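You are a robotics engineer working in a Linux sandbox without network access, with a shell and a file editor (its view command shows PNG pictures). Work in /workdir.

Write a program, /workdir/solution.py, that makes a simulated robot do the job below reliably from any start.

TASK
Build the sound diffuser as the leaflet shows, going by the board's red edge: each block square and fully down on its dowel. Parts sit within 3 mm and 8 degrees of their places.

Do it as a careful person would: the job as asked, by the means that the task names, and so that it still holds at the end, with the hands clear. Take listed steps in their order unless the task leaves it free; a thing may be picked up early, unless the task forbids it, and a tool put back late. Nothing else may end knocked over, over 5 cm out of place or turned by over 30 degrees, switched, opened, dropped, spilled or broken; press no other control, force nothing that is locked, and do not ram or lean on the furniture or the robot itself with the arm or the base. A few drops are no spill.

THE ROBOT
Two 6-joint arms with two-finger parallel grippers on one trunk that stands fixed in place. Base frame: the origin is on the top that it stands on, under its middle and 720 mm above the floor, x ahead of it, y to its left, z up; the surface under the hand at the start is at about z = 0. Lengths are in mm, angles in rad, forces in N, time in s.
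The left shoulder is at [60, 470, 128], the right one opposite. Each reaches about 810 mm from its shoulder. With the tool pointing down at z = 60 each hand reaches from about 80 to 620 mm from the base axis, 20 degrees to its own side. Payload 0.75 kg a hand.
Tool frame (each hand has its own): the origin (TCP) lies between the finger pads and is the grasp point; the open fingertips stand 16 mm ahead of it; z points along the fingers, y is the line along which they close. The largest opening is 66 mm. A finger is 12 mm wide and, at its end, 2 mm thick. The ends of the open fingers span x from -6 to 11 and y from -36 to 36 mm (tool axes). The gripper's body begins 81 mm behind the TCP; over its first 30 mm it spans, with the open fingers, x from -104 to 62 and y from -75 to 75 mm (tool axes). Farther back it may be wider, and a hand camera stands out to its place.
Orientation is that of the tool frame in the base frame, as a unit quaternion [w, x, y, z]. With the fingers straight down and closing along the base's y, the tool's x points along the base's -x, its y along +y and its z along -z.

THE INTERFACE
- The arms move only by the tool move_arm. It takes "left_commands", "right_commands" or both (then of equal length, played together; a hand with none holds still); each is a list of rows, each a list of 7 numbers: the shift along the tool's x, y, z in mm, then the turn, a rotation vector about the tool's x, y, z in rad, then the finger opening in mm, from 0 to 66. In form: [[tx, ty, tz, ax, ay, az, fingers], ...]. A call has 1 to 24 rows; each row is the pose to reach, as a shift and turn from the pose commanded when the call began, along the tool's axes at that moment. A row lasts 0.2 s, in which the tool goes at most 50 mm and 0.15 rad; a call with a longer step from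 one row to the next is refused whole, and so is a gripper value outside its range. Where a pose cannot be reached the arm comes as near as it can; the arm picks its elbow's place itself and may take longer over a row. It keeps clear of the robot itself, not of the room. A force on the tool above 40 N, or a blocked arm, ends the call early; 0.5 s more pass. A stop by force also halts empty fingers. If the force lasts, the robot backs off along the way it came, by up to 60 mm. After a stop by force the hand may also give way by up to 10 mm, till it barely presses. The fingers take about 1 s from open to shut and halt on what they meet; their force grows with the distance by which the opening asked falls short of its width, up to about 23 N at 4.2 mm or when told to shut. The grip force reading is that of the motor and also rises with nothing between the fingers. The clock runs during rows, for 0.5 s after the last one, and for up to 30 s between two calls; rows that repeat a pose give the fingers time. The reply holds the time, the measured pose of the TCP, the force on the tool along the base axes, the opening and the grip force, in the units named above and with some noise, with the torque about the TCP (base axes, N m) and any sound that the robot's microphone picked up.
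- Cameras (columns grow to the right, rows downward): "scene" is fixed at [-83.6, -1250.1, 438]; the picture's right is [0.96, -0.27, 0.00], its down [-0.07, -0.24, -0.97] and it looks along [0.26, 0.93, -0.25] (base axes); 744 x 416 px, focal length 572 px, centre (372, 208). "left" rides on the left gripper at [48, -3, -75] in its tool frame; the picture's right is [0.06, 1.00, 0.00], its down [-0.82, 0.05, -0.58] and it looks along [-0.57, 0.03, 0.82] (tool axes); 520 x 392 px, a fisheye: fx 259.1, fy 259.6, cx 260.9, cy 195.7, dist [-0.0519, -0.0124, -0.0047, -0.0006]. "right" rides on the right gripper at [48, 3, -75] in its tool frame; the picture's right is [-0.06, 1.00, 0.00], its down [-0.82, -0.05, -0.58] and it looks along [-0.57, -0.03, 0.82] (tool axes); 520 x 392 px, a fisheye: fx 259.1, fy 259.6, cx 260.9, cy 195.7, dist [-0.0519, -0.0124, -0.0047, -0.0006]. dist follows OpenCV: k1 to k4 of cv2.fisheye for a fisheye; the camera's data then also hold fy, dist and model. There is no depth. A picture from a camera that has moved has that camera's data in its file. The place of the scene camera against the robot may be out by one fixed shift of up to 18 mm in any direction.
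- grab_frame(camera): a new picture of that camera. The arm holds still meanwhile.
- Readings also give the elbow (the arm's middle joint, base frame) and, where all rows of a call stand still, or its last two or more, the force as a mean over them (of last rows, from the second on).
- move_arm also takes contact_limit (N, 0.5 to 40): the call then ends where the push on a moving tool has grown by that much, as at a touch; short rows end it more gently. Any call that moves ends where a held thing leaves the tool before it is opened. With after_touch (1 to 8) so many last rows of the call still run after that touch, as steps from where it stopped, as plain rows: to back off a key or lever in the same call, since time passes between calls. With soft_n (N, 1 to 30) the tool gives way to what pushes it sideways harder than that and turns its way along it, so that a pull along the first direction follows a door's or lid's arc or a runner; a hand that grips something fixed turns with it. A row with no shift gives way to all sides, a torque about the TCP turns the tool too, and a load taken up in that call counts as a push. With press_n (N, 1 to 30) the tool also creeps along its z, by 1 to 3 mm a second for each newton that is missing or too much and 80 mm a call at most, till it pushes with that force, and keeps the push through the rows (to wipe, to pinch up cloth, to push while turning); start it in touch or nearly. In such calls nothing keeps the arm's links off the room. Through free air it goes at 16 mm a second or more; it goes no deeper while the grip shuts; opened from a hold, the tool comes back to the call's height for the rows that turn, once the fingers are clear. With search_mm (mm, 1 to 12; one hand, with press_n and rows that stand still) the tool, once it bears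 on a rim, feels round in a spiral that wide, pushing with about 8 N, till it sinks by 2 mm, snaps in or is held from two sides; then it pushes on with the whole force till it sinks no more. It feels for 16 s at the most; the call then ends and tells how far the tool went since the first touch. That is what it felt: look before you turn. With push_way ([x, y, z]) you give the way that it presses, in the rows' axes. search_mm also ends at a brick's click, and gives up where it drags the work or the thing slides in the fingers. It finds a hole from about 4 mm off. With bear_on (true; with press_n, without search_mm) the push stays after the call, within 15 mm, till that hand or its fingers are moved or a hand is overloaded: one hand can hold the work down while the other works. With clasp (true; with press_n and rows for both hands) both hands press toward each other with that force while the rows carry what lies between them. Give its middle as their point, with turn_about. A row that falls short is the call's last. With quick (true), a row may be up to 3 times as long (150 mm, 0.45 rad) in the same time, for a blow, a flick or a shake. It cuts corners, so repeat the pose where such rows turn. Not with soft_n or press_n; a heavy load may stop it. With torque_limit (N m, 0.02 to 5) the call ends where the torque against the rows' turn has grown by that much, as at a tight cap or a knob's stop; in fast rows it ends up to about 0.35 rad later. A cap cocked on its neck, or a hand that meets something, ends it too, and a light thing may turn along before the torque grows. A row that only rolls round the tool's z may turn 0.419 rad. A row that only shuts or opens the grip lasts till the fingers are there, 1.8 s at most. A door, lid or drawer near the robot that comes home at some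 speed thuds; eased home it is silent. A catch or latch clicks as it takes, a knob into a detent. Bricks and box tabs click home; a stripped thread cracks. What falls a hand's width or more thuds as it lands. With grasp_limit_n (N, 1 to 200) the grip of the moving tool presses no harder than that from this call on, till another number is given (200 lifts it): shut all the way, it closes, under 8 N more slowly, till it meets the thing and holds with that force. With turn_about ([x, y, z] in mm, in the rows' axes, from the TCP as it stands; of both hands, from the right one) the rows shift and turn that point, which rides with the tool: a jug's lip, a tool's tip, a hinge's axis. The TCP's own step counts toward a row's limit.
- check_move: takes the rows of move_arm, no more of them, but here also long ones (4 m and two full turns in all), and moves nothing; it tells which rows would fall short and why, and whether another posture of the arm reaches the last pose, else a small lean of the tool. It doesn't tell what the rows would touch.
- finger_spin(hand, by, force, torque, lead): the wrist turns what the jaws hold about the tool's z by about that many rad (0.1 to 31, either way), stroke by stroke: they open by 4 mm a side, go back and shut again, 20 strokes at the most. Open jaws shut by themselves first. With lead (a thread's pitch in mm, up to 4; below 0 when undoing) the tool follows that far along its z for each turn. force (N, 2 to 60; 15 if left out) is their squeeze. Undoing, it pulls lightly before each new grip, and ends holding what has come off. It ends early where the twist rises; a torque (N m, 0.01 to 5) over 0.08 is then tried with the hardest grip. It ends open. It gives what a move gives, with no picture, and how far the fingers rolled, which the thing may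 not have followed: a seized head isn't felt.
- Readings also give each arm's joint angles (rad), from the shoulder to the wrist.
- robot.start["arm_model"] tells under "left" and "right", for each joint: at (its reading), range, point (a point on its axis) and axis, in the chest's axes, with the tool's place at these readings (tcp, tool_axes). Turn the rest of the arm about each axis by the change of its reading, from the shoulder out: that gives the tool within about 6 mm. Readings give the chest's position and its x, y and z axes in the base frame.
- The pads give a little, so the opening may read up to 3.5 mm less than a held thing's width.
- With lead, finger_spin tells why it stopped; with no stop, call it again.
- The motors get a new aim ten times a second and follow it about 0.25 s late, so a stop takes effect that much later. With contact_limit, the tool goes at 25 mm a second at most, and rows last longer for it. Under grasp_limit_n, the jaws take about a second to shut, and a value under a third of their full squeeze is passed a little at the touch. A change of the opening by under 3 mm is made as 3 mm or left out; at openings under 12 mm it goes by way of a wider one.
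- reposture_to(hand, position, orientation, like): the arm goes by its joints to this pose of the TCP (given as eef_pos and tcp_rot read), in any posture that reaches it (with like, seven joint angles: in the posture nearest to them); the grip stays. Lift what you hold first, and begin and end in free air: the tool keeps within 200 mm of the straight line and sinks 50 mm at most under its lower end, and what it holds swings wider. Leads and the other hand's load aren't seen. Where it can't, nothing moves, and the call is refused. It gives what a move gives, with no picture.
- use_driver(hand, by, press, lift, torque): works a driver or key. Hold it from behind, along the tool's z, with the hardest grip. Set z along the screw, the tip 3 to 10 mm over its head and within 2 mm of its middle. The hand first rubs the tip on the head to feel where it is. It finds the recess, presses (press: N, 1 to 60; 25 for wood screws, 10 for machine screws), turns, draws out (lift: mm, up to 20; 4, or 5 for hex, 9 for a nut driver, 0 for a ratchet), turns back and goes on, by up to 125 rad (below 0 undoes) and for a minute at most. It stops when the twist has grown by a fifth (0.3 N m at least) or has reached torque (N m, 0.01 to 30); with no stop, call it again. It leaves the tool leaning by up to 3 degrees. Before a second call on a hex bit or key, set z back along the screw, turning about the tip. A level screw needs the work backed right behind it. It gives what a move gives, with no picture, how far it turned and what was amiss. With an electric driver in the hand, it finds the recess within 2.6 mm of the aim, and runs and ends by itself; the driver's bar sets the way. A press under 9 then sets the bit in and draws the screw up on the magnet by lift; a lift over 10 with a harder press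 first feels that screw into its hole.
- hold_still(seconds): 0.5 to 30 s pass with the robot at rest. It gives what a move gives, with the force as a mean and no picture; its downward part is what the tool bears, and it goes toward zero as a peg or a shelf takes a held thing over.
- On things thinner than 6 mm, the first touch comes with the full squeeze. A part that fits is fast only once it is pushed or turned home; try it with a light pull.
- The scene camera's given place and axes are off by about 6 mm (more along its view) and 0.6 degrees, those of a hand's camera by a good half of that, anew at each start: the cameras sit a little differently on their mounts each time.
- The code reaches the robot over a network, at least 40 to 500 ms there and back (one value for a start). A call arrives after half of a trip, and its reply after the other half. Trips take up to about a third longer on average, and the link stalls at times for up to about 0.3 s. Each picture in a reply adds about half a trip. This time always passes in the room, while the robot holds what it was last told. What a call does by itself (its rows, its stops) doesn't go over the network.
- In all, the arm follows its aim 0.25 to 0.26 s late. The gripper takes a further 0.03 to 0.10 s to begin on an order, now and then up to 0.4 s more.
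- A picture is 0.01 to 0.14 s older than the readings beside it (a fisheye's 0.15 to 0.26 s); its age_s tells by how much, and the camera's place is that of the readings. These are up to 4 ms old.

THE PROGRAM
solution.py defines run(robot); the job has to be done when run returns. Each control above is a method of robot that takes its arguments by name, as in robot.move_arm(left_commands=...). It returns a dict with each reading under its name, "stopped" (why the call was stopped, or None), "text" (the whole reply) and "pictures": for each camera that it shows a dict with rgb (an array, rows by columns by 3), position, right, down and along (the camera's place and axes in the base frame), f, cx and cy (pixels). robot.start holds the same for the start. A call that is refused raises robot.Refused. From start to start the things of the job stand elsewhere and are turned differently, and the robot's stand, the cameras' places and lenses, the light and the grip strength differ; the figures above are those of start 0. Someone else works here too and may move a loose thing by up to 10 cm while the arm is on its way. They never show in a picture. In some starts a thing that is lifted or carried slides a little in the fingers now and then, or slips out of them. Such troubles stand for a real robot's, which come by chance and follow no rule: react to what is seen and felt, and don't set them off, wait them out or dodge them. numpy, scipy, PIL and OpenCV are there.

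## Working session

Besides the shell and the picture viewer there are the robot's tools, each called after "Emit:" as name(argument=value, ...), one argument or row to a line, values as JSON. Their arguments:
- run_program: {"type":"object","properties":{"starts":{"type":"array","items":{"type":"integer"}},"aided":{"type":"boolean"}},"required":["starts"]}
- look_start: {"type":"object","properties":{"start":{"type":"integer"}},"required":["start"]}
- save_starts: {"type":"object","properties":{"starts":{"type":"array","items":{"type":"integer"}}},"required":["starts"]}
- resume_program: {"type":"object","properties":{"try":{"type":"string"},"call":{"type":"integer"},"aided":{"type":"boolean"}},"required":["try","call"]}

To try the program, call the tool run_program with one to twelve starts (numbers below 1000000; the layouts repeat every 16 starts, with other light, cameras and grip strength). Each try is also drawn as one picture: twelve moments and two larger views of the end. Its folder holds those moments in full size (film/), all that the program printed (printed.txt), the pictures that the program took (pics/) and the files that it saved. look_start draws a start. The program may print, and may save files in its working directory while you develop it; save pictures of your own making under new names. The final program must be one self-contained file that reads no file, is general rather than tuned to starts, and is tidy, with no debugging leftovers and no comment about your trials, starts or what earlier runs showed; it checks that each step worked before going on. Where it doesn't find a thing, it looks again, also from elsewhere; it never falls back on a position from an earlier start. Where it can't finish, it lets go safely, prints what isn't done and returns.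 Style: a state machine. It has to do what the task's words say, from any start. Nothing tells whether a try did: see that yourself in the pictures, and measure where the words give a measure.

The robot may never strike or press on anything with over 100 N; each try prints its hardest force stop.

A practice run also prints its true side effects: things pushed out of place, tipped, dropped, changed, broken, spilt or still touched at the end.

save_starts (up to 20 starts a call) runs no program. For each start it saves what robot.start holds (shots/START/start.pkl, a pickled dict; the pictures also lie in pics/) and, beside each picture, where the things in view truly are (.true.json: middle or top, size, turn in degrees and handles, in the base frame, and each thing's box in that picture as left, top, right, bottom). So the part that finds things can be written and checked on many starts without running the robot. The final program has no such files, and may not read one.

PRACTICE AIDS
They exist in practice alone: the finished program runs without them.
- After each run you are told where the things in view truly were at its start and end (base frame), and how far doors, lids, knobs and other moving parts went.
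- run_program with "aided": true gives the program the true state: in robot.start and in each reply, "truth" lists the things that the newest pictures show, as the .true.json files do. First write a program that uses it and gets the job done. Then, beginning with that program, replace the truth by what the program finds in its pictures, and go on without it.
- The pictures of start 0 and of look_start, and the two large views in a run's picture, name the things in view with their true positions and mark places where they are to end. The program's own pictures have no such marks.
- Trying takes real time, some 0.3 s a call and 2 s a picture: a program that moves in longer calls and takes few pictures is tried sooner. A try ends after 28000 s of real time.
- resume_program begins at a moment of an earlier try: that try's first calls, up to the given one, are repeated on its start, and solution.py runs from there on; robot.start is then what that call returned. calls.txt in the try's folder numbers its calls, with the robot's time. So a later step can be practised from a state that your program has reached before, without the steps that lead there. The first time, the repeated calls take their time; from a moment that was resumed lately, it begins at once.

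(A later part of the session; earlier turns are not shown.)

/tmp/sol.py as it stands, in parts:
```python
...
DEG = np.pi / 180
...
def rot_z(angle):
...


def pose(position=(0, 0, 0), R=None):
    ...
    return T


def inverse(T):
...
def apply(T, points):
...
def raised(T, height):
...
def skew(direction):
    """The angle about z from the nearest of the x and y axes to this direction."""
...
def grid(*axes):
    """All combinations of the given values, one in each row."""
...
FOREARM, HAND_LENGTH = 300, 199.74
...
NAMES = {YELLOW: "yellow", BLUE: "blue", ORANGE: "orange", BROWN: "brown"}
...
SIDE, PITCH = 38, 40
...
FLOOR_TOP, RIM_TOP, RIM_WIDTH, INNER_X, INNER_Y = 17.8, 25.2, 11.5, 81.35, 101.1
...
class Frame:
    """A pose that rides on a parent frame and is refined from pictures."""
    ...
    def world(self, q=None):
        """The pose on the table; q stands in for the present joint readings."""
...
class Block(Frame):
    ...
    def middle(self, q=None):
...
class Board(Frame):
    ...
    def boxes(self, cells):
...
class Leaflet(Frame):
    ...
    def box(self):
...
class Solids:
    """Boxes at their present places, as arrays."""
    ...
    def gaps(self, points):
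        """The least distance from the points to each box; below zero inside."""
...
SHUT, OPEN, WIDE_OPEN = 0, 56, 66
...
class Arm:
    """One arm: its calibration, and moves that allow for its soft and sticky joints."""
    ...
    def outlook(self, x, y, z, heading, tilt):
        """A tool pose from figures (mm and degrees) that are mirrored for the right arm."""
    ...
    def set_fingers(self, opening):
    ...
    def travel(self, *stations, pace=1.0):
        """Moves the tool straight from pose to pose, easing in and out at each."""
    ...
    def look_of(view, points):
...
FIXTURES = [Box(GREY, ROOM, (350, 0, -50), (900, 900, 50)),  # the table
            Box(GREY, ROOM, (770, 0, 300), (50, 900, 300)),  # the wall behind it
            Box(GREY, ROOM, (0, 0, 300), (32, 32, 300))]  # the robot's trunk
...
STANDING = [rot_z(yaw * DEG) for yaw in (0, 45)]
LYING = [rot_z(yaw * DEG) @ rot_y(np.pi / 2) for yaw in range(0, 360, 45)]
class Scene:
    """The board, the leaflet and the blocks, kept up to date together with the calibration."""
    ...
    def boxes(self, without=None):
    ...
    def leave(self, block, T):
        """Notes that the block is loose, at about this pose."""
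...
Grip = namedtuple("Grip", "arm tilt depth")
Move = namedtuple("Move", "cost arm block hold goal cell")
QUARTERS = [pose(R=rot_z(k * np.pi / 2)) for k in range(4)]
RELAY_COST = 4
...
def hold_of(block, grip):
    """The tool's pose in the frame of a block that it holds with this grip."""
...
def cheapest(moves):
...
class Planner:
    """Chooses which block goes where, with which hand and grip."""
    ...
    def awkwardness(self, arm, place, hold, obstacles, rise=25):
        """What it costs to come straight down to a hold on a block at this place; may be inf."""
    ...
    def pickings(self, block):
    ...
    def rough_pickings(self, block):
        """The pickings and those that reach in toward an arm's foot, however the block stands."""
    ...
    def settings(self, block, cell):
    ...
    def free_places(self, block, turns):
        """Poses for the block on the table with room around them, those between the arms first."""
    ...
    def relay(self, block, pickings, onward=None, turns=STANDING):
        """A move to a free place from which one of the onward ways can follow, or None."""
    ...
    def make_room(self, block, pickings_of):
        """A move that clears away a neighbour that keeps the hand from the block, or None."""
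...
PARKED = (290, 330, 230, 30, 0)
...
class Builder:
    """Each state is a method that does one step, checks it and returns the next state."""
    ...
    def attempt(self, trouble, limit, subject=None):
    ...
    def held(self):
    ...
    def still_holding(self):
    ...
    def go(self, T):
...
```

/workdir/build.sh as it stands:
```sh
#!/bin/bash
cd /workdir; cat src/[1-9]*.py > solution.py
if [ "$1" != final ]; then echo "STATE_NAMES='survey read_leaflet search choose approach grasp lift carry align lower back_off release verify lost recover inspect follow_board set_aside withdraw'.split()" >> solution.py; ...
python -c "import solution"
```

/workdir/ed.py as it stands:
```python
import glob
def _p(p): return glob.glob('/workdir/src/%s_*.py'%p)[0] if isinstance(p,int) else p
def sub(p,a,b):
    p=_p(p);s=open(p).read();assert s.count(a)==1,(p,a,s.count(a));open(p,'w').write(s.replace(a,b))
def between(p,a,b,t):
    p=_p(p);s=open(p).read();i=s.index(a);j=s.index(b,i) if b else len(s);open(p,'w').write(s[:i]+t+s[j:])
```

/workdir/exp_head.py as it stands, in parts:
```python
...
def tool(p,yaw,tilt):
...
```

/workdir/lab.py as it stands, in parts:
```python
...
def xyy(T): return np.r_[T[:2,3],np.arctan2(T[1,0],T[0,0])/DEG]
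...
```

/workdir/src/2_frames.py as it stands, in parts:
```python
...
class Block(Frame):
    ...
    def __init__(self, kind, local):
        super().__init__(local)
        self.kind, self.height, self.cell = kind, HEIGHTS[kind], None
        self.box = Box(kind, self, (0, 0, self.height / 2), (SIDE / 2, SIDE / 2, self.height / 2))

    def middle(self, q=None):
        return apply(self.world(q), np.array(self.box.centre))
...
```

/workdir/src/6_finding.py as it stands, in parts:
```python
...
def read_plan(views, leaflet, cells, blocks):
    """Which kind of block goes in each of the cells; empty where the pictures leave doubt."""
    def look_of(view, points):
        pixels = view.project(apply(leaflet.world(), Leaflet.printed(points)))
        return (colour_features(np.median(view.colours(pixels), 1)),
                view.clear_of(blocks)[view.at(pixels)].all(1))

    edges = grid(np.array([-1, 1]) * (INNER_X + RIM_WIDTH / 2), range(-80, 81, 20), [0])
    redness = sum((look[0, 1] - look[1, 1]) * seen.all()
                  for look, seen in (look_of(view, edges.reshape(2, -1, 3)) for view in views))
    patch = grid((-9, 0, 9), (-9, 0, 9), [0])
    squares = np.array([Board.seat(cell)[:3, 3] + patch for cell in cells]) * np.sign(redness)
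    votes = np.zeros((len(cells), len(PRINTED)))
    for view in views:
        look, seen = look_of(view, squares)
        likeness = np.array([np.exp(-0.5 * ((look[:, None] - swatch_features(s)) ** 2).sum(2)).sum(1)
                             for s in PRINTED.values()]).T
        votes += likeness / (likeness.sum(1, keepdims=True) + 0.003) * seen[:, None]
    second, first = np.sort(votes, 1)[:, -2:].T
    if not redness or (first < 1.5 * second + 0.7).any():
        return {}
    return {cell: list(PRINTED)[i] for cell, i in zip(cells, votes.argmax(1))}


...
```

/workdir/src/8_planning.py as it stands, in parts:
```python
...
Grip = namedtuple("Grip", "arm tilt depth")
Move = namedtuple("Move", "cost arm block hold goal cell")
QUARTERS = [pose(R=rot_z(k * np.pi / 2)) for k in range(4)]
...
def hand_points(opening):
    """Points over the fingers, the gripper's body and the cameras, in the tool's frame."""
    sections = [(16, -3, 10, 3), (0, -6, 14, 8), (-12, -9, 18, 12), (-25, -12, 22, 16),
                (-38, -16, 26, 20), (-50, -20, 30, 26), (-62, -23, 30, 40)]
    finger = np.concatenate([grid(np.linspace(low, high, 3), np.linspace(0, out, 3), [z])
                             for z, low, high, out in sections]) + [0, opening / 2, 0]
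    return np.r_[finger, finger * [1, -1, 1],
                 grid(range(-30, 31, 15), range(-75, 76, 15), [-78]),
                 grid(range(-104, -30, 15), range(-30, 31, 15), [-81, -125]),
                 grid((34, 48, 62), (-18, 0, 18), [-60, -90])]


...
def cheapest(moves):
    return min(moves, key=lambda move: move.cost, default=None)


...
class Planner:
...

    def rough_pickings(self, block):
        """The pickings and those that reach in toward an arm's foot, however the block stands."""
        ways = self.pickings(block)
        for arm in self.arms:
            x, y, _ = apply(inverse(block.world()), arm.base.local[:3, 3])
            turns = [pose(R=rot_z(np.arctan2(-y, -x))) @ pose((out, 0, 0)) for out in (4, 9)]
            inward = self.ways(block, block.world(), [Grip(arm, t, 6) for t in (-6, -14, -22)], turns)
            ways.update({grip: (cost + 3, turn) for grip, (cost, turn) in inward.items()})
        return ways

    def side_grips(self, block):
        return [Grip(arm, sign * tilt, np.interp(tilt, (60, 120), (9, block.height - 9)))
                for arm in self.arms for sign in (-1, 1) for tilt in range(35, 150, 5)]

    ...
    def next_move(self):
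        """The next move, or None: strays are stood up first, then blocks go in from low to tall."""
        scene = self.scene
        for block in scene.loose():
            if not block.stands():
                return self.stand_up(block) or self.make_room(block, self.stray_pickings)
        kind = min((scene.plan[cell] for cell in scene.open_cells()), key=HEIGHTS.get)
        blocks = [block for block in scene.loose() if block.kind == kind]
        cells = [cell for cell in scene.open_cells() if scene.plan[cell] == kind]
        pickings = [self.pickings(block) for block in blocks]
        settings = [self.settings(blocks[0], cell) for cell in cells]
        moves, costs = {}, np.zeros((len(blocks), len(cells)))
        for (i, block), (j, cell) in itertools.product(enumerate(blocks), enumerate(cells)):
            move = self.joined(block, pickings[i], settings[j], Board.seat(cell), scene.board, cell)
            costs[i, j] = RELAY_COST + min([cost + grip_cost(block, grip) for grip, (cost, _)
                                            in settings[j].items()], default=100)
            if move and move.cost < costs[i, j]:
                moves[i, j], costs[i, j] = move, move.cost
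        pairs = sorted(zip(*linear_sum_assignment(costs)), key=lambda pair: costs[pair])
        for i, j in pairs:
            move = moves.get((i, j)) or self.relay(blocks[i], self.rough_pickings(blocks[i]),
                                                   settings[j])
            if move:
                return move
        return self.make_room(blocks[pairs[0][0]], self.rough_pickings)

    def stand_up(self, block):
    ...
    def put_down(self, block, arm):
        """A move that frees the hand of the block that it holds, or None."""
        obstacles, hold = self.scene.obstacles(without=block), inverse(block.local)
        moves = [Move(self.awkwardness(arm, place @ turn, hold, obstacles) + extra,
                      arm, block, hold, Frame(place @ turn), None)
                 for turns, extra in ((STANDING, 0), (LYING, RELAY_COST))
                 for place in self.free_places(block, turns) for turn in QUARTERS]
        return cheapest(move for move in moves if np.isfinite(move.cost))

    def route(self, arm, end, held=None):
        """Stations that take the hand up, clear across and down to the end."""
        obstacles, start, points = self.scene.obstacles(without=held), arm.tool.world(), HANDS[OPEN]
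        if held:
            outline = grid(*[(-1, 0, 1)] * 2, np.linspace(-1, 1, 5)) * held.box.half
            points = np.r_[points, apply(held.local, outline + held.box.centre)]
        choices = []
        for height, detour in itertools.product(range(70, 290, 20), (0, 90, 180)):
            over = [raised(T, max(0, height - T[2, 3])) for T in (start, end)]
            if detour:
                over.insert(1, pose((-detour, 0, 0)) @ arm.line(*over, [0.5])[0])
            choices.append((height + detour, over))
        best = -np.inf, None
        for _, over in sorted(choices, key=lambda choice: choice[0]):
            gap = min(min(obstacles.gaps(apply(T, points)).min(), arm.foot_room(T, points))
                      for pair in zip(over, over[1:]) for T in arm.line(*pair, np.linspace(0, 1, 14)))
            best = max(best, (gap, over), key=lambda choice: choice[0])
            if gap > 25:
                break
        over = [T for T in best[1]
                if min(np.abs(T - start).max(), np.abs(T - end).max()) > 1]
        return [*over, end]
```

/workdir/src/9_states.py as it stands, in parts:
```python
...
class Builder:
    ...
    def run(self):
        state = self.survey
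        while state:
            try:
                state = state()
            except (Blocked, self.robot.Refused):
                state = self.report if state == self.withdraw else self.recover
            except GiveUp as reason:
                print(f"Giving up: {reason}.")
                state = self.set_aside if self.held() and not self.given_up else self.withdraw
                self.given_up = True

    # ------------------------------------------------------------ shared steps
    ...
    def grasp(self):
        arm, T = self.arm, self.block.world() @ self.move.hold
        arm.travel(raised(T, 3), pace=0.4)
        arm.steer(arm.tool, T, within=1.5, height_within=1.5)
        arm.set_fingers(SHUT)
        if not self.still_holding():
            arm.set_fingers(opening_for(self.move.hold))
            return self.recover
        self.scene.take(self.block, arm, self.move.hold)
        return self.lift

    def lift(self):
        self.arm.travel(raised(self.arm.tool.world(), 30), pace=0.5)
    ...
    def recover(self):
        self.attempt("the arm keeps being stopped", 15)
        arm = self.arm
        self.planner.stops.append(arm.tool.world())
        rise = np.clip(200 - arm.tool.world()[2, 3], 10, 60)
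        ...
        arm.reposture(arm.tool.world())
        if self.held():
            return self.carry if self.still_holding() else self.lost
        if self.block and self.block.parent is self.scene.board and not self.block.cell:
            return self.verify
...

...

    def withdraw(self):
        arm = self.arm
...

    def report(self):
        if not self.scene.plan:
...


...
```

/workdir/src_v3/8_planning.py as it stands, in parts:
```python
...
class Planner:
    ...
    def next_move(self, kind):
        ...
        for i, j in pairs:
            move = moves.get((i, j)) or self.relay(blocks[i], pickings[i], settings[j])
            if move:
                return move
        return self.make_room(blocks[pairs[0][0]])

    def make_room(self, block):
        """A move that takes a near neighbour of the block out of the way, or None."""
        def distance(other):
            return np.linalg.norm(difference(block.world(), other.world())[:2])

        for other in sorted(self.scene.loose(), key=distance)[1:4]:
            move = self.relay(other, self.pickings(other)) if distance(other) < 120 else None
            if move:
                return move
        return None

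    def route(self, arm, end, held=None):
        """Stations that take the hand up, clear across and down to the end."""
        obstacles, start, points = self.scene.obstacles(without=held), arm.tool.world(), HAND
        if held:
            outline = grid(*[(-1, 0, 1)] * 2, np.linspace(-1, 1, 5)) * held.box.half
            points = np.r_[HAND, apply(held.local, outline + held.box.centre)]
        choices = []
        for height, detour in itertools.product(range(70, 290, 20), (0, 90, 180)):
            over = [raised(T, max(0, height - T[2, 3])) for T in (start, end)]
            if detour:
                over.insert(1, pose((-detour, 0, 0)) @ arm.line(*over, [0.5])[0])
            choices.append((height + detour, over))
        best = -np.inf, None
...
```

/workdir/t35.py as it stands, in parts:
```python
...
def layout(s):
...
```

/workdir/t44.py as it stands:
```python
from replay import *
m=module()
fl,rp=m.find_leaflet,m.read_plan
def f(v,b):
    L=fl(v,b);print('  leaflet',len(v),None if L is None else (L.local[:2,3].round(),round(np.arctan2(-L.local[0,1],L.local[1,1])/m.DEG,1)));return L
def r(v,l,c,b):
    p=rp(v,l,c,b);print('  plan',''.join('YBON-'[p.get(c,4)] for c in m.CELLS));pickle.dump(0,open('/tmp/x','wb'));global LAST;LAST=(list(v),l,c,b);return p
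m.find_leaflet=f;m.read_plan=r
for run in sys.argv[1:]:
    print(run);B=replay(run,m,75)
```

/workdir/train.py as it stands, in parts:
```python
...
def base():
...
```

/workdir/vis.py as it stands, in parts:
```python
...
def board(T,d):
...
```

View /workdir/v/b.png

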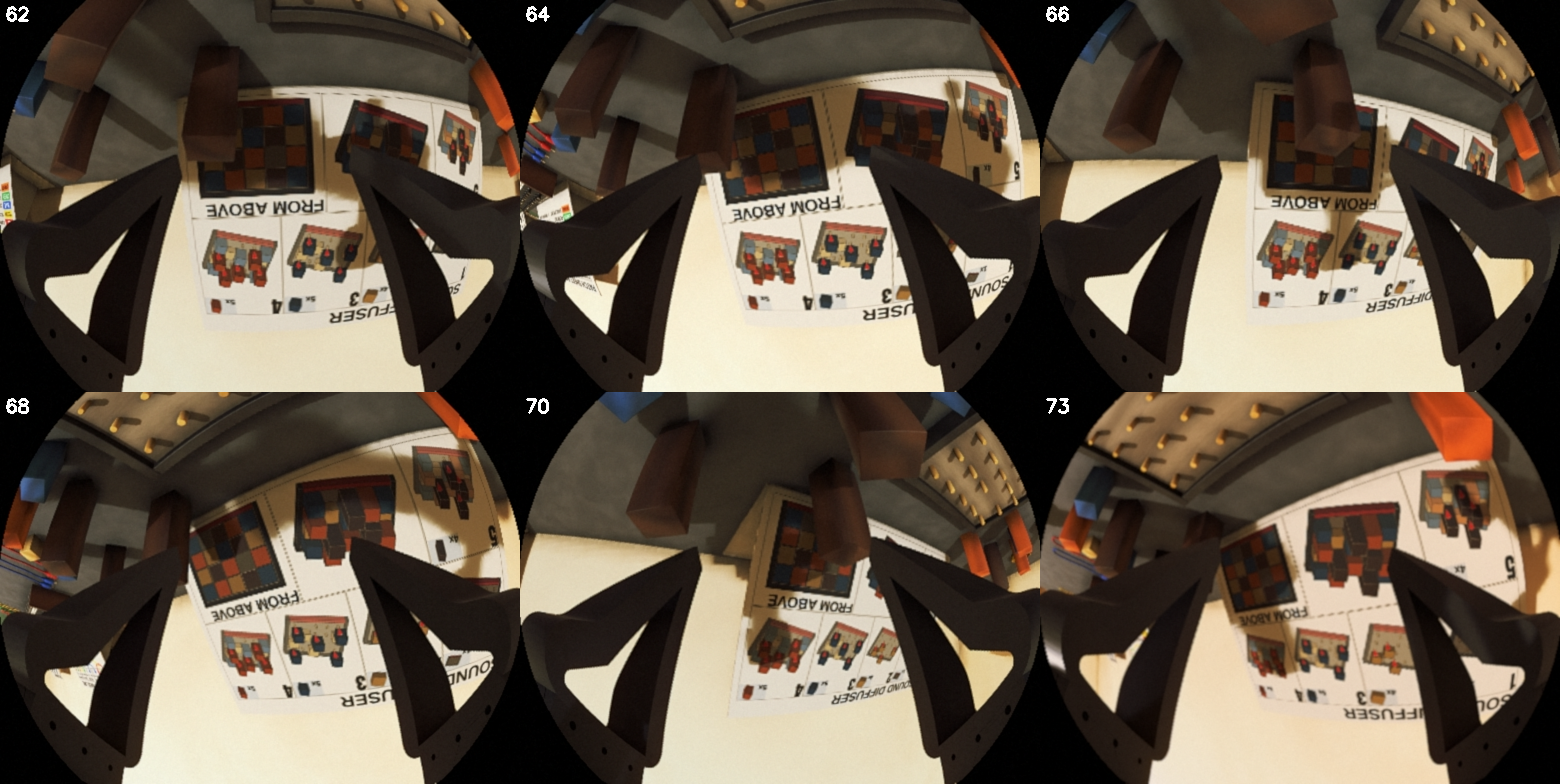

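View /workdir/v/a.png

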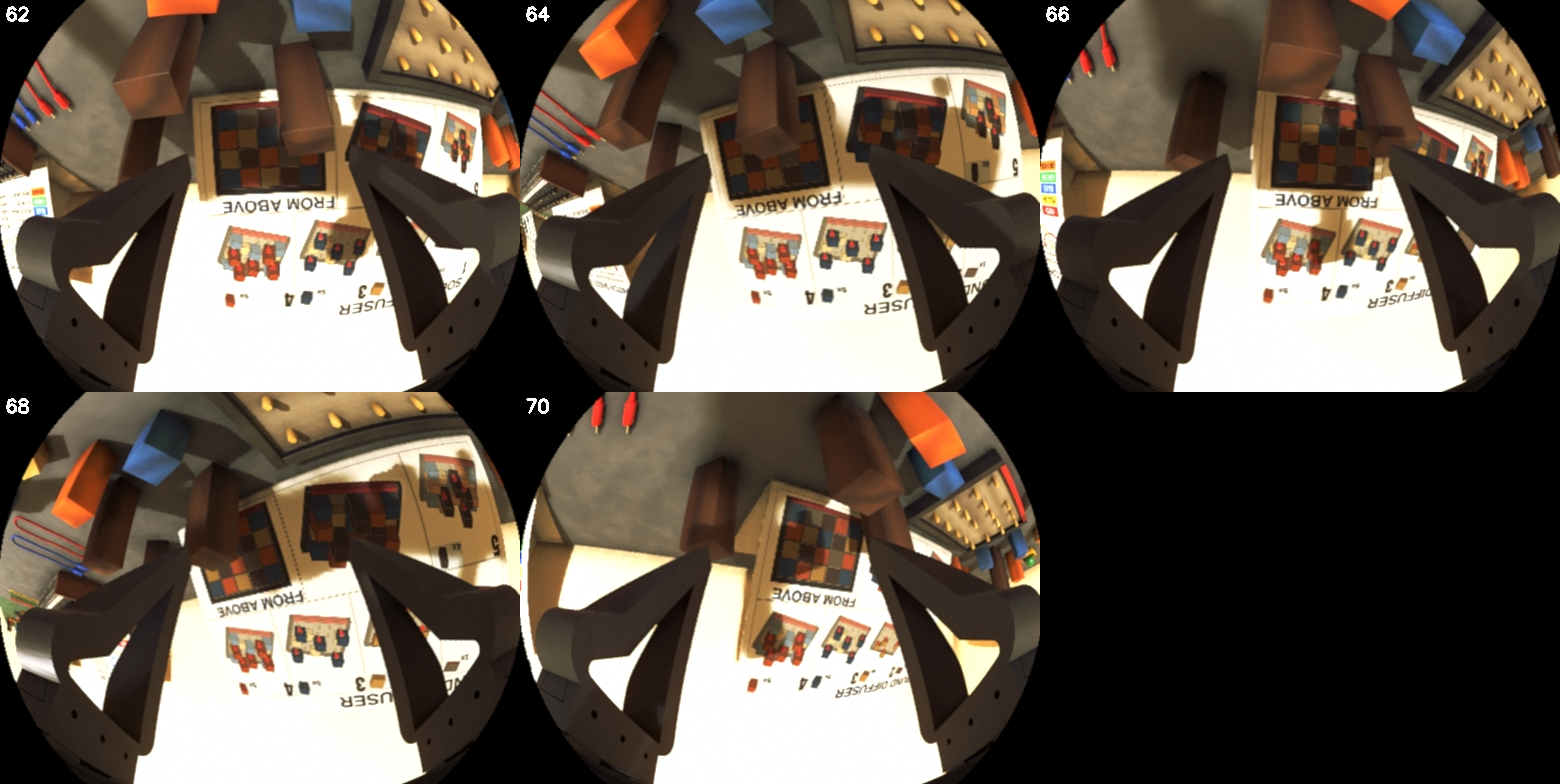

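```bash
cd /workdir && cat > /tmp/e.py <<'E'
from ed import *
between(6,'    edges = grid(np.array([-1, 1])','    patch = grid(','''    strips = grid(np.array([-1, 1]) * (INNER_X + RIM_WIDTH / 2), range(-90, 91, 20), [0])
    redness = 0
    for view in views:
        look, seen = look_of(view, strips[:, None] + grid([0], (-7, 0, 7), [0]))
        redness += np.tanh(np.subtract(*look[:, 1].reshape(2, -1)) / 3) @ seen.reshape(2, -1).all(0)
''')
sub(6,'    if not redness or (first','    print("   red %.1f"%redness,"margin",np.sort(first-1.5*second)[:4])\n    if abs(redness) < 4 or (first')
E
PYTHONPATH=. python /tmp/e.py;  (OMP_NUM_THREADS=1 python t44.py 019_start32 019_start34 016_start18 019_start33 019_start35 019_start36  2>&1 | grep -v leaflet > /tmp/o1 &  OMP_NUM_THREADS=1 python t44.py 019_start37 019_start38 019_start39 019_start40 019_start42 019_start46 019_start47 2>&1 | grep -v leaflet > /tmp/o2; wait); cat /tmp/o1 /tmp/o2
```

```text
019_start32
   red 24.7 margin [0.75 2.   2.96 3.84]
  plan BON-BYNBYOO-ONYBNYOB
019_start32 diverged at 65
019_start34
   red 31.1 margin [1.   2.88 2.98 3.7 ]
  plan BON-BYNBYOO-ONYBNYOB
019_start34 diverged at 65
016_start18
   red 31.1 margin [1.   2.9  2.98 3.94]
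  plan BON-BYNBYOO-ONYBNYOB
016_start18 diverged at 67
019_start33
   red 51.9 margin [4.98 5.54 5.98 5.99]
  plan BON-BYNBYOO-ONYBNYOB
019_start33 diverged at 69
019_start35
   red 88.0 margin [6.99 7.98 8.94 8.96]
  plan BON-BYNBYOO-ONYBNYOB
019_start35 diverged at 73
019_start36
   red 40.4 margin [4.99 5.97 6.21 6.97]
  plan BON-BYNBYOO-ONYBNYOB
019_start36 diverged at 63
019_start37
   red 41.6 margin [1.99 3.94 4.84 4.9 ]
  plan BON-BYNBYOO-ONYBNYOB
019_start37 end
019_start38
   red 77.7 margin [6.99 7.94 7.98 7.98]
  plan BON-BYNBYOO-ONYBNYOB
019_start38 end
019_start39
   red 86.2 margin [8.9  8.98 8.98 8.98]
  plan BON-BYNBYOO-ONYBNYOB
019_start39 end
019_start40
   red 79.2 margin [6.99 7.98 7.98 8.91]
  plan BON-BYNBYOO-ONYBNYOB
019_start40 diverged at 68
019_start42
   red 73.8 margin [4.98 4.99 6.87 7.78]
  plan BON-BYNBYOO-ONYBNYOB
019_start42 end
019_start46
   red 50.5 margin [5.96 5.97 5.97 5.98]
  plan BON-BYNBYOO-ONYBNYOB
019_start46 end
019_start47
   red 62.1 margin [4.98 4.98 4.99 5.96]
  plan BON-BYNBYOO-ONYBNYOB
019_start47 end
```

```bash
cd /workdir && cat > /tmp/e.py <<'E'
from ed import *
sub(6,'    print("   red %.1f"%redness,"margin",np.sort(first-1.5*second)[:4])\n','')
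# planner
sub(8,'Move = namedtuple("Move", "cost arm block hold goal cell")','Move = namedtuple("Move", "cost arm block hold goal cell slides", defaults=(None, False))')
sub(8,'''"""Points over the fingers, the gripper's body and the cameras, in the tool's frame."""''','''"""Points over the fingers, the gripper's body, the cameras and the wrist, from the tool."""''')
sub(8,'''                 grid((34, 48, 62), (-18, 0, 18), [-60, -90])]''','''                 grid((34, 48, 62), (-18, 0, 18), [-60, -90]),
                 grid(*[(-45, 0, 45)] * 3) - [0, 0, HAND_LENGTH]]''')
between(8,'    def rough_pickings','    def side_grips','')
sub(8,'''            move = moves.get((i, j)) or self.relay(blocks[i], self.rough_pickings(blocks[i]),
                                                   settings[j])
            if move:
                return move
        return self.make_room(blocks[pairs[0][0]], self.rough_pickings)
''','''            move = moves.get((i, j)) or self.relay(blocks[i], pickings[i], settings[j])
            if move:
                return move
        block = blocks[pairs[0][0]]
        return (self.draw_out(block) or self.make_room(block, self.pickings)
                or self.make_room(block, self.draw_out))

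    def draw_out(self, block):
        """A move that slides a block away from an arm's foot, held by any two sides; or None."""
        arm = self.arms[int(block.middle()[1] < 0)]
        others = Solids(self.scene.boxes(without=block) + FIXTURES[1:])
        x, y, _ = -apply(inverse(block.world()), arm.base.local[:3, 3])
        outward = pose(R=rot_z(np.arctan2(y, x)))
        ways = self.ways(block, block.world(), [Grip(arm, tilt, 6) for tilt in (-6, -14, -22)],
                         [outward @ pose((out, 0, 0)) for out in (4, 9)])
        moves = []
        for angle, length in grid(np.arange(-60, 61, 15) * DEG, (25, 35, 45)):
            shift = (outward[:3, :3] @ rot_z(angle))[:, 0] * length
            place = block.world() @ pose(shift)
            path = apply(block.world(), np.linspace(0.2 * shift, shift, 5) + [0, 0, 15])
            room = others.gaps(path).min() - SIDE / np.sqrt(2)
            after = room > 3 and self.ways(block, place, self.grips)
            for grip, (cost, turn) in ways.items() if after else ():
                hold = turn @ hold_of(block, grip)
                cost += self.awkwardness(arm, place, hold, others) + 6 / min(room, 15) + 6 / len(after)
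                moves.append(Move(cost, arm, block, hold, Frame(place), slides=True))
        return cheapest(moves)
''')
sub(8,'''    return min(moves, key=lambda move: move.cost, default=None)''','''    return min((move for move in moves if np.isfinite(move.cost)),
               key=lambda move: move.cost, default=None)''')
between(8,'        moves = [Move(self.awkwardness(arm, place @ turn','    def route','''        return cheapest(Move(self.awkwardness(arm, place @ turn, hold, obstacles) + extra,
                             arm, block, hold, Frame(place @ turn))
                        for turns, extra in ((STANDING, 0), (LYING, RELAY_COST))
                        for place in self.free_places(block, turns) for turn in QUARTERS)

''')
sub(8,'''            outline = grid(*[(-1, 0, 1)] * 2, np.linspace(-1, 1, 5)) * held.box.half
            points = np.r_[points, apply(held.local, outline + held.box.centre)]''','''            points = np.r_[points, apply(held.local, held.points)]''')
sub(2,'''self.height / 2), (SIDE / 2, SIDE / 2, self.height / 2))
''','''self.height / 2), (SIDE / 2, SIDE / 2, self.height / 2))
        self.points = grid(*[(-SIDE / 2, 0, SIDE / 2)] * 2, np.linspace(0, self.height, 5))
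''')
# states
sub(9,'''                state = self.report if state == self.withdraw else self.recover
            except GiveUp as reason:
                print(f"Giving up: {reason}.")
                state = self.set_aside if self.held() and not self.given_up else self.withdraw
                self.given_up = True
''','''                state = self.withdraw if state == self.withdraw else self.recover
            except GiveUp as reason:
                print(f"Giving up: {reason}.")
                state = self.report if state == self.withdraw else self.give_up
''')
sub(9,'''        return self.lift

''','''        return self.slide if self.move.slides else self.lift

    def slide(self):
        self.arm.travel(raised(self.move.goal.world(), 1) @ inverse(self.block.local), pace=0.2)
        return self.release

''')
sub(9,'''        if self.held():
            return self.carry if self.still_holding() else self.lost
''','''        if self.held() and not self.still_holding():
            return self.lost
        if self.held():
            self.planner.stops.append(self.move.goal.world() @ self.move.hold)
            again = self.attempt("a place is not reached", 2, self.move.goal)
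            return self.set_aside if again or self.move.slides else self.carry
''')
between(9,'    def withdraw(self):','    def report','''    def give_up(self):
        again, self.given_up = self.given_up, True
        return self.set_aside if self.held() and not again else self.withdraw

    def withdraw(self):
        self.attempt("the hand cannot be drawn clear", 4)
        arm, block = self.arm, self.held()
        if block:
            obstacles, drop = self.scene.obstacles(without=block), 0
            while obstacles.gaps(apply(raised(block.world(), -drop), block.points)).min() > 2:
                drop += 1
            self.scene.leave(block, raised(block.world(), -drop))
            arm.travel(raised(arm.tool.world(), -drop), pace=0.3)
        arm.set_fingers(WIDE_OPEN if block else max(OPEN, arm.opening))
        self.go(arm.outlook(*PARKED))
        return self.report

''')
E
PYTHONPATH=. python /tmp/e.py; sed -i "s/lift carry/slide lift carry/" build.sh; ./build.sh; cat > t45.py <<'E'
from t35 import *
def d(m): return 'None' if m is None else '%s %s cost %.1f tilt %.0f skew %.0f hold %s -> %s z%s'%(NAMES[m.block.kind],m.arm.hand,m.cost,np.arctan2(m.hold[2,0],-m.hold[2,2])/-DEG,skew(m.hold[:3,1])/DEG,m.hold[:3,3].round(),m.goal.world()[:3,3].round(),m.goal.world()[:3,2].round(1))
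arms=[Arm(None,h) for h in('left','right')];S=Scene(arms);S.board.local=pose((348,-50,0));S.blocks=layout(8);P=Planner(S,arms)
b=min(S.blocks,key=lambda b:np.hypot(*(b.local[:2,3]-(179,-405))));print(xyy(b.local));t=time.time()
for o in sorted(S.blocks,key=lambda o:np.hypot(*(o.local-b.local)[:2,3]))[1:6]: print(NAMES[o.kind],xyy(o.local))
for k in range(4):
    m=P.draw_out(b) or P.make_room(b,P.pickings) or P.make_room(b,P.draw_out);print(d(m),time.time()-t)
    m.block.local=m.goal.world()
    if P.pickings(b): print(len(P.pickings(b)));break
for s in range(16):
    S.board.local=pose((348,0,-100));S.blocks=layout(s);o=''
    for b in S.blocks:
        w=P.pickings(b)
        if len(w)<5: o+=' %s%s:%s'%('YBON'[b.kind],b.local[:2,3].round(),' '.join(g.arm.hand[0]+str(g.tilt)+'d'*(g.depth>9) for g in w))
    print(s,o)
E
python t45.py
```

```text
[ 179. -405. -106.]
yellow [ 168. -307.  -92.]
orange [ 310. -339.   55.]
blue [ 231. -237.  -67.]
blue [ 354. -481.    4.]
brown [ 396. -368.   96.]
orange right cost 1.6 tilt 0 skew -0 hold [ 0.  0. 65.] -> [110. -80.   0.] z[0. 0. 1.] 5.395734786987305
yellow right cost 3.2 tilt -22 skew 45 hold [-6.  6. 24.] -> [ 218. -383.    0.] z[0. 0. 1.] 6.6998021602630615
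5
0  B[ 187. -410.]:r-12 r-12d
1  Y[ 238. -323.]:r10 r20 r28 r-12
2 
3 
4 
5  Y[128. 280.]:l10 l20 l28 l-12
6 
7  Y[293. 342.]:l0 l10 l20 l-12
8  Y[ 168. -307.]:r0 r10 r20 r-12 Y[ 179. -405.]:
9  Y[114. 280.]:l10 l20 l28 l-12
10 
11 
12  Y[185. 340.]:l20 l28 l-12
13  Y[163. 334.]:l10 l20 l28 l-12 N[533. -85.]:r20 r20d r28 r28d
14  Y[364. 179.]:l0 l-12
15 
```

Emit:
run_program(
  starts=[56,48,49,50],
)

```text
start 56: the program ran to its end; ended at 1066 s after 586 calls; force stops 0; side effects: none; picture: runs/022_start56/film.png
truly, at the start (base frame, mm): diffuser block middle [267.0, 401.0, 15.0], turned 144.0 degrees; diffuser block middle [168.0, -307.0, 15.0], turned -92.0 degrees; diffuser block middle [179.0, -405.0, 15.0], turned -106.0 degrees; diffuser block middle [178.0, 234.0, 15.0], turned 115.0 degrees; diffuser block middle [312.0, -213.0, 28.0], turned -112.0 degrees; diffuser block middle [322.0, 218.0, 28.0], turned -126.0 degrees; diffuser block middle [173.0, 19.0, 28.0], turned 24.0 degrees; diffuser block middle [231.0, -237.0, 28.0], turned -67.0 degrees; diffuser block middle [354.0, -481.0, 28.0], turned 4.0 degrees; diffuser block middle [294.0, 128.0, 40.0], turned -147.0 degrees; diffuser block middle [315.0, 313.0, 40.0], turned -4.0 degrees; diffuser block middle [515.0, 318.0, 40.0], turned 172.0 degrees; diffuser block middle [310.0, -339.0, 40.0], turned 55.0 degrees; diffuser block middle [384.0, 139.0, 40.0], turned -107.0 degrees; diffuser block middle [396.0, -368.0, 53.0], turned 96.0 degrees; diffuser block middle [484.0, -235.0, 53.0], turned 129.0 degrees
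truly, at the end (base frame, mm): diffuser block middle [328.0, 30.0, 33.0], turned 89.0 degrees; diffuser block middle [368.0, -130.0, 33.0], turned -90.0 degrees; diffuser block middle [408.0, -50.0, 33.0], turned 0.0 degrees; diffuser block middle [328.0, -90.0, 33.0], turned 0.0 degrees; diffuser block middle [328.0, -50.0, 46.0], turned -89.0 degrees; diffuser block middle [288.0, 30.0, 46.0], turned -90.0 degrees; diffuser block middle [408.0, 30.0, 46.0], turned 0.0 degrees; diffuser block middle [288.0, -130.0, 46.0], turned -90.0 degrees; diffuser block middle [408.0, -130.0, 46.0], turned 0.0 degrees; diffuser block middle [408.0, -90.0, 58.0], turned -90.0 degrees; diffuser block middle [368.0, 30.0, 58.0], turned -1.0 degrees; diffuser block middle [368.0, -50.0, 58.0], turned -179.0 degrees; diffuser block middle [328.0, -130.0, 58.0], turned -90.0 degrees; diffuser block middle [288.0, -10.0, 58.0], turned -179.0 degrees; diffuser block middle [328.0, -10.0, 71.0], turned -89.0 degrees; diffuser block middle [288.0, -50.0, 71.0], turned -179.0 degrees

start 48: the program ran to its end; ended at 907 s after 575 calls; force stops 0; side effects: none; picture: runs/022_start48/film.png
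truly, at the start (base frame, mm): diffuser block middle [92.0, 223.0, 15.0], turned 155.0 degrees; diffuser block middle [47.0, -174.0, 15.0], turned -54.0 degrees; diffuser block middle [220.0, -293.0, 15.0], turned 136.0 degrees; diffuser block middle [221.0, 256.0, 15.0], turned 32.0 degrees; diffuser block middle [345.0, -176.0, 28.0], turned -82.0 degrees; diffuser block middle [408.0, 158.0, 28.0], turned -105.0 degrees; diffuser block middle [306.0, 201.0, 28.0], turned 64.0 degrees; diffuser block middle [135.0, -143.0, 28.0], turned -36.0 degrees; diffuser block middle [187.0, -411.0, 28.0], turned 110.0 degrees; diffuser block middle [197.0, 54.0, 40.0], turned -23.0 degrees; diffuser block middle [346.0, 320.0, 40.0], turned -69.0 degrees; diffuser block middle [515.0, 268.0, 40.0], turned -60.0 degrees; diffuser block middle [310.0, -254.0, 40.0], turned 78.0 degrees; diffuser block middle [502.0, 175.0, 40.0], turned -107.0 degrees; diffuser block middle [495.0, -363.0, 53.0], turned -134.0 degrees; diffuser block middle [368.0, -285.0, 53.0], turned -3.0 degrees
truly, at the end (base frame, mm): diffuser block middle [368.0, -80.0, 33.0], turned -90.0 degrees; diffuser block middle [328.0, -40.0, 33.0], turned -180.0 degrees; diffuser block middle [328.0, 80.0, 33.0], turned 0.0 degrees; diffuser block middle [408.0, -80.0, 46.0], turned -90.0 degrees; diffuser block middle [328.0, 0.0, 46.0], turned 90.0 degrees; diffuser block middle [288.0, 80.0, 46.0], turned 90.0 degrees; diffuser block middle [288.0, -80.0, 46.0], turned -90.0 degrees; diffuser block middle [408.0, 80.0, 46.0], turned -90.0 degrees; diffuser block middle [408.0, -40.0, 58.0], turned -1.0 degrees; diffuser block middle [288.0, 40.0, 58.0], turned -92.0 degrees; diffuser block middle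 [368.0, 80.0, 58.0], turned 1.0 degrees; diffuser block middle [328.0, -80.0, 58.0], turned -90.0 degrees; diffuser block middle [368.0, 0.0, 58.0], turned 0.0 degrees; diffuser block middle [288.0, 0.0, 71.0], turned -90.0 degrees; diffuser block middle [368.0, -40.0, 71.0], turned 179.0 degrees; diffuser block middle [408.0, 40.0, 71.0], turned 0.0 degrees

start 49: the program ran to its end; ended at 889 s after 594 calls; force stops 0; side effects: none; picture: runs/022_start49/film.png
truly, at the start (base frame, mm): diffuser block middle [278.0, 321.0, 15.0], turned -55.0 degrees; diffuser block middle [265.0, -170.0, 15.0], turned -25.0 degrees; diffuser block middle [238.0, -323.0, 15.0], turned 64.0 degrees; diffuser block middle [184.0, 191.0, 15.0], turned 87.0 degrees; diffuser block middle [391.0, -176.0, 28.0], turned 99.0 degrees; diffuser block middle [325.0, 235.0, 28.0], turned 18.0 degrees; diffuser block middle [155.0, 74.0, 28.0], turned 119.0 degrees; diffuser block middle [158.0, -200.0, 28.0], turned -99.0 degrees; diffuser block middle [403.0, -367.0, 28.0], turned -36.0 degrees; diffuser block middle [293.0, 175.0, 40.0], turned -90.0 degrees; diffuser block middle [342.0, 408.0, 40.0], turned -97.0 degrees; diffuser block middle [572.0, 284.0, 40.0], turned 99.0 degrees; diffuser block middle [321.0, -250.0, 40.0], turned -77.0 degrees; diffuser block middle [430.0, 180.0, 40.0], turned -3.0 degrees; diffuser block middle [315.0, -320.0, 53.0], turned -169.0 degrees; diffuser block middle [446.0, -255.0, 53.0], turned -93.0 degrees
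truly, at the end (base frame, mm): diffuser block middle [328.0, 80.0, 33.0], turned -91.0 degrees; diffuser block middle [328.0, -40.0, 33.0], turned 1.0 degrees; diffuser block middle [368.0, -80.0, 33.0], turned 0.0 degrees; diffuser block middle [328.0, 0.0, 46.0], turned 180.0 degrees; diffuser block middle [288.0, 80.0, 46.0], turned 0.0 degrees; diffuser block middle [408.0, 80.0, 46.0], turned 90.0 degrees; diffuser block middle [408.0, -80.0, 46.0], turned 180.0 degrees; diffuser block middle [288.0, -80.0, 46.0], turned 0.0 degrees; diffuser block middle [288.0, 40.0, 58.0], turned -89.0 degrees; diffuser block middle [368.0, 80.0, 58.0], turned -90.0 degrees; diffuser block middle [408.0, -40.0, 58.0], turned -90.0 degrees; diffuser block middle [328.0, -80.0, 58.0], turned 1.0 degrees; diffuser block middle [368.0, 0.0, 58.0], turned -90.0 degrees; diffuser block middle [368.0, -40.0, 71.0], turned 90.0 degrees; diffuser block middle [288.0, 0.0, 71.0], turned -90.0 degrees; diffuser block middle [408.0, 40.0, 71.0], turned 90.0 degrees

start 50: the program ran to its end; ended at 1011 s after 583 calls; force stops 0; side effects: none; picture: runs/022_start50/film.png
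truly, at the start (base frame, mm): diffuser block middle [117.0, 173.0, 15.0], turned 137.0 degrees; diffuser block middle [71.0, -227.0, 15.0], turned -12.0 degrees; diffuser block middle [348.0, -442.0, 15.0], turned -125.0 degrees; diffuser block middle [265.0, 247.0, 15.0], turned 16.0 degrees; diffuser block middle [320.0, -221.0, 28.0], turned -71.0 degrees; diffuser block middle [354.0, 190.0, 28.0], turned -74.0 degrees; diffuser block middle [118.0, -10.0, 28.0], turned -59.0 degrees; diffuser block middle [163.0, -192.0, 28.0], turned -117.0 degrees; diffuser block middle [427.0, -412.0, 28.0], turned 47.0 degrees; diffuser block middle [349.0, 115.0, 40.0], turned 86.0 degrees; diffuser block middle [371.0, 264.0, 40.0], turned -87.0 degrees; diffuser block middle [607.0, 330.0, 40.0], turned 63.0 degrees; diffuser block middle [309.0, -294.0, 40.0], turned -66.0 degrees; diffuser block middle [464.0, 118.0, 40.0], turned 169.0 degrees; diffuser block middle [504.0, -365.0, 53.0], turned 116.0 degrees; diffuser block middle [496.0, -202.0, 53.0], turned -101.0 degrees
truly, at the end (base frame, mm): diffuser block middle [328.0, 30.0, 33.0], turned 90.0 degrees; diffuser block middle [408.0, -50.0, 33.0], turned -91.0 degrees; diffuser block middle [368.0, -130.0, 33.0], turned 0.0 degrees; diffuser block middle [328.0, -90.0, 33.0], turned -90.0 degrees; diffuser block middle [288.0, -130.0, 46.0], turned -179.0 degrees; diffuser block middle [408.0, 30.0, 46.0], turned 179.0 degrees; diffuser block middle [288.0, 30.0, 46.0], turned -90.0 degrees; diffuser block middle [408.0, -130.0, 46.0], turned 179.0 degrees; diffuser block middle [328.0, -50.0, 46.0], turned 89.0 degrees; diffuser block middle [408.0, -90.0, 58.0], turned 90.0 degrees; diffuser block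 middle [288.0, -10.0, 58.0], turned 179.0 degrees; diffuser block middle [368.0, -50.0, 58.0], turned 0.0 degrees; diffuser block middle [328.0, -130.0, 58.0], turned 89.0 degrees; diffuser block middle [368.0, 30.0, 58.0], turned 179.0 degrees; diffuser block middle [368.0, -90.0, 71.0], turned 178.0 degrees; diffuser block middle [408.0, -10.0, 71.0], turned -91.0 degrees
```

```bash
cd /workdir && python summ.py 022; cp -r src src_v4
```

```text
022_start48 VF 63:lY10/0 ar 81:rY13/0 ar 99:rY24/0 aar 122:lY32/-12 ar 144:rB04/-12d aar 167:lB00/0d aar 190:lB12/10d aar 214:rB34/0d aar 237:rB*/-22 <slide>r 247:rB30/28 ar 266:lO20/0d aaar 294:rO14/0d aaar 322:rO33/10d aaar 352:lO01/0d aaar 380:lO22/20d aaaar 416:rN02/10d aaaar 449:lN31/10d aaaar 486:rN23/-12 aaaar 521:rN11/20 aaaaarIW [END t 906.6 calls 575 placed 18 cpu 52] [SEAT [0.  0.  0.  1.7]] notdone 0 

022_start49 VF 62:rY13/0 ar 79:lY10/0 ar 101:rY24/-12 aar 127:lY32/-12 ar 147:rB04/-12d aar 173:lB30/0d ar 193:rB34/0d aar 218:rB12/10d aar 243:lB00/-12 aar 269:lO20/0d aaar 297:lO01/0d aaar 324:rO14/-12d aaar 353:lO22/-12d aaar 384:lO*/0d ar 405:rO33/10d aaaar 437:rN02/10d aaaar 469:lN31/10d aaaar 505:rN23/-12 aaaar 544:rN11/20 aaaaarIW [END t 888.9 calls 594 placed 18 cpu 53] [SEAT [0.  0.  0.  1.5]] notdone 0 

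022_start50 VF 62:rY24/0 ar 80:lY10/0 ar 99:rY32/0 ar 118:lY13/20 aar 142:rB34/0d aar 165:rB04/-12d aaBar 196:rB12/10d aar 218:lB00/0d aar 242:lB30/-12d ar 262:rO14/0d aaar 291:lO01/10d aaar 321:lO20/10d aaar 349:lO22/20 aaar 376:lO*/0d ar 393:rO33/10d aaaar 429:rN02/0d aaaar 464:rN23/0 aaaar 496:rN31/20d aaaar 533:lN11/-12 aaaaarIW [END t 1010.6 calls 583 placed 18 cpu 58] [SEAT [0.  0.  0.  1.8]] notdone 0 

022_start56 VF 62:lY10/0 ar 81:rY24/-12 ar 102:lY13/20 aar 127:rO*/-12d ar 144:rY*/-22 <slide>r 154:rY32/-12 ar 174:rB04/-12d aar 198:rB34/0d aar 221:rB12/0d aar 242:lB30/10d ar 260:lB00/0d aar 285:lO01/10d aaar 312:rO14/-12d aaar 341:lO20/0d aaar 370:lO22/20 aaar 400:rO33/28d aaaar 434:rN02/0d aaaar 466:rN23/0 aaaar 498:rN11/-12d aaaaar 537:lN31/20d aaaarIW [END t 1065.8 calls 586 placed 18 cpu 55] [SEAT [0.  0.  0.  1.5]] notdone 0 
```

View /workdir/runs/022_start56/film.png

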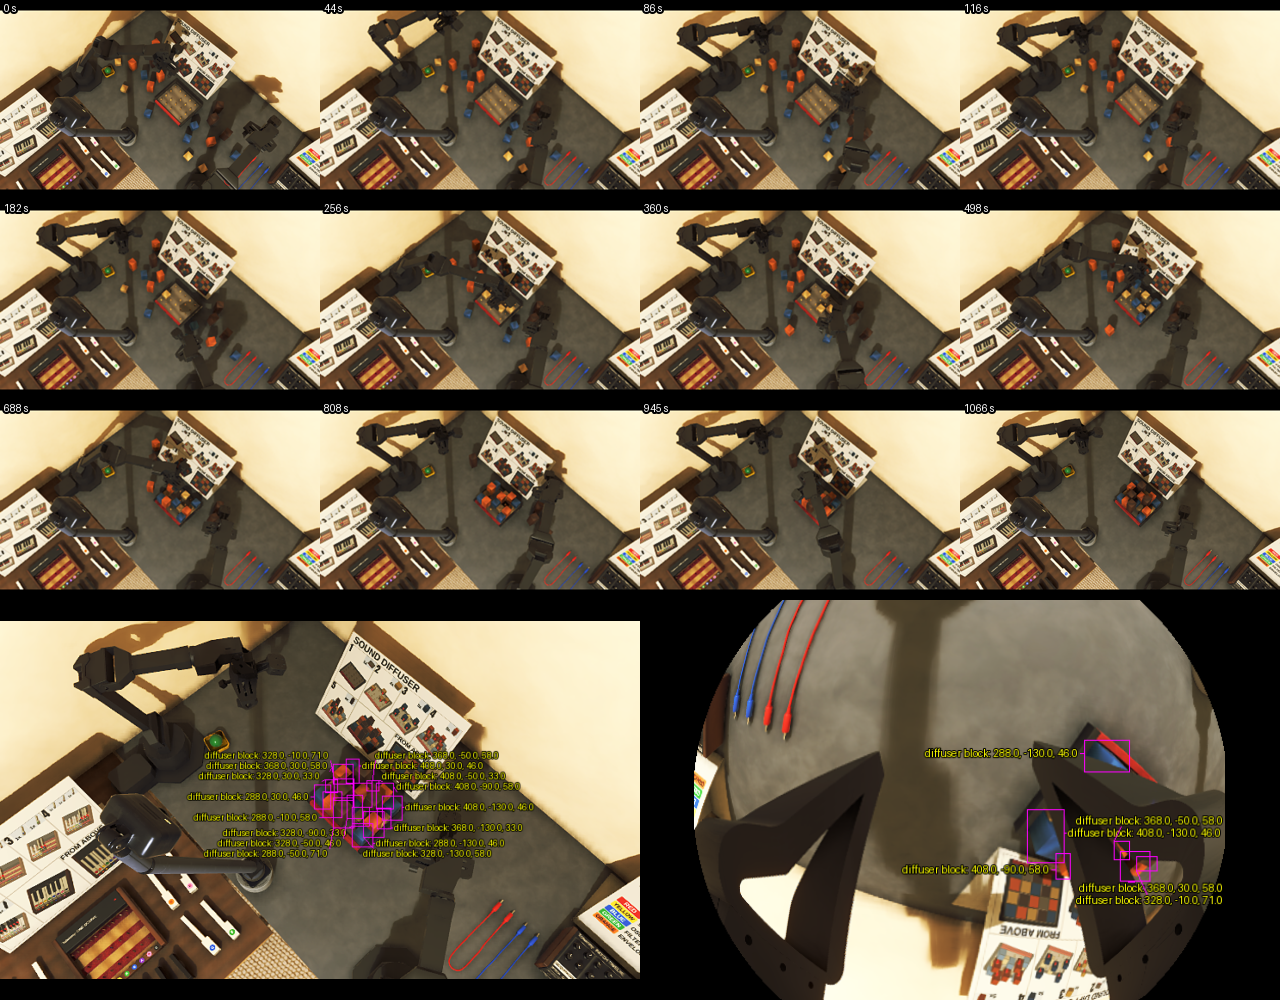

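```bash
cd /workdir && cat > dev_board.py <<'E'
# pretends that the board has been moved
_n=[0];_choose=Builder.choose
def choose(s):
    _n[0]+=1
    if _n[0] in (2,7,13,19):
        sh={2:(30,-60,0.1),7:(-12,14,0),13:(0,40,0),19:(5,-5,0.03)}[_n[0]];print('SHIFT',sh)
        s.scene.board.local=s.scene.board.local@pose((sh[0],sh[1],0),rot_z(sh[2]))
    return _choose(s)
Builder.choose=choose
E
./build.sh dev_drop.py
```

```text
(no output)
```

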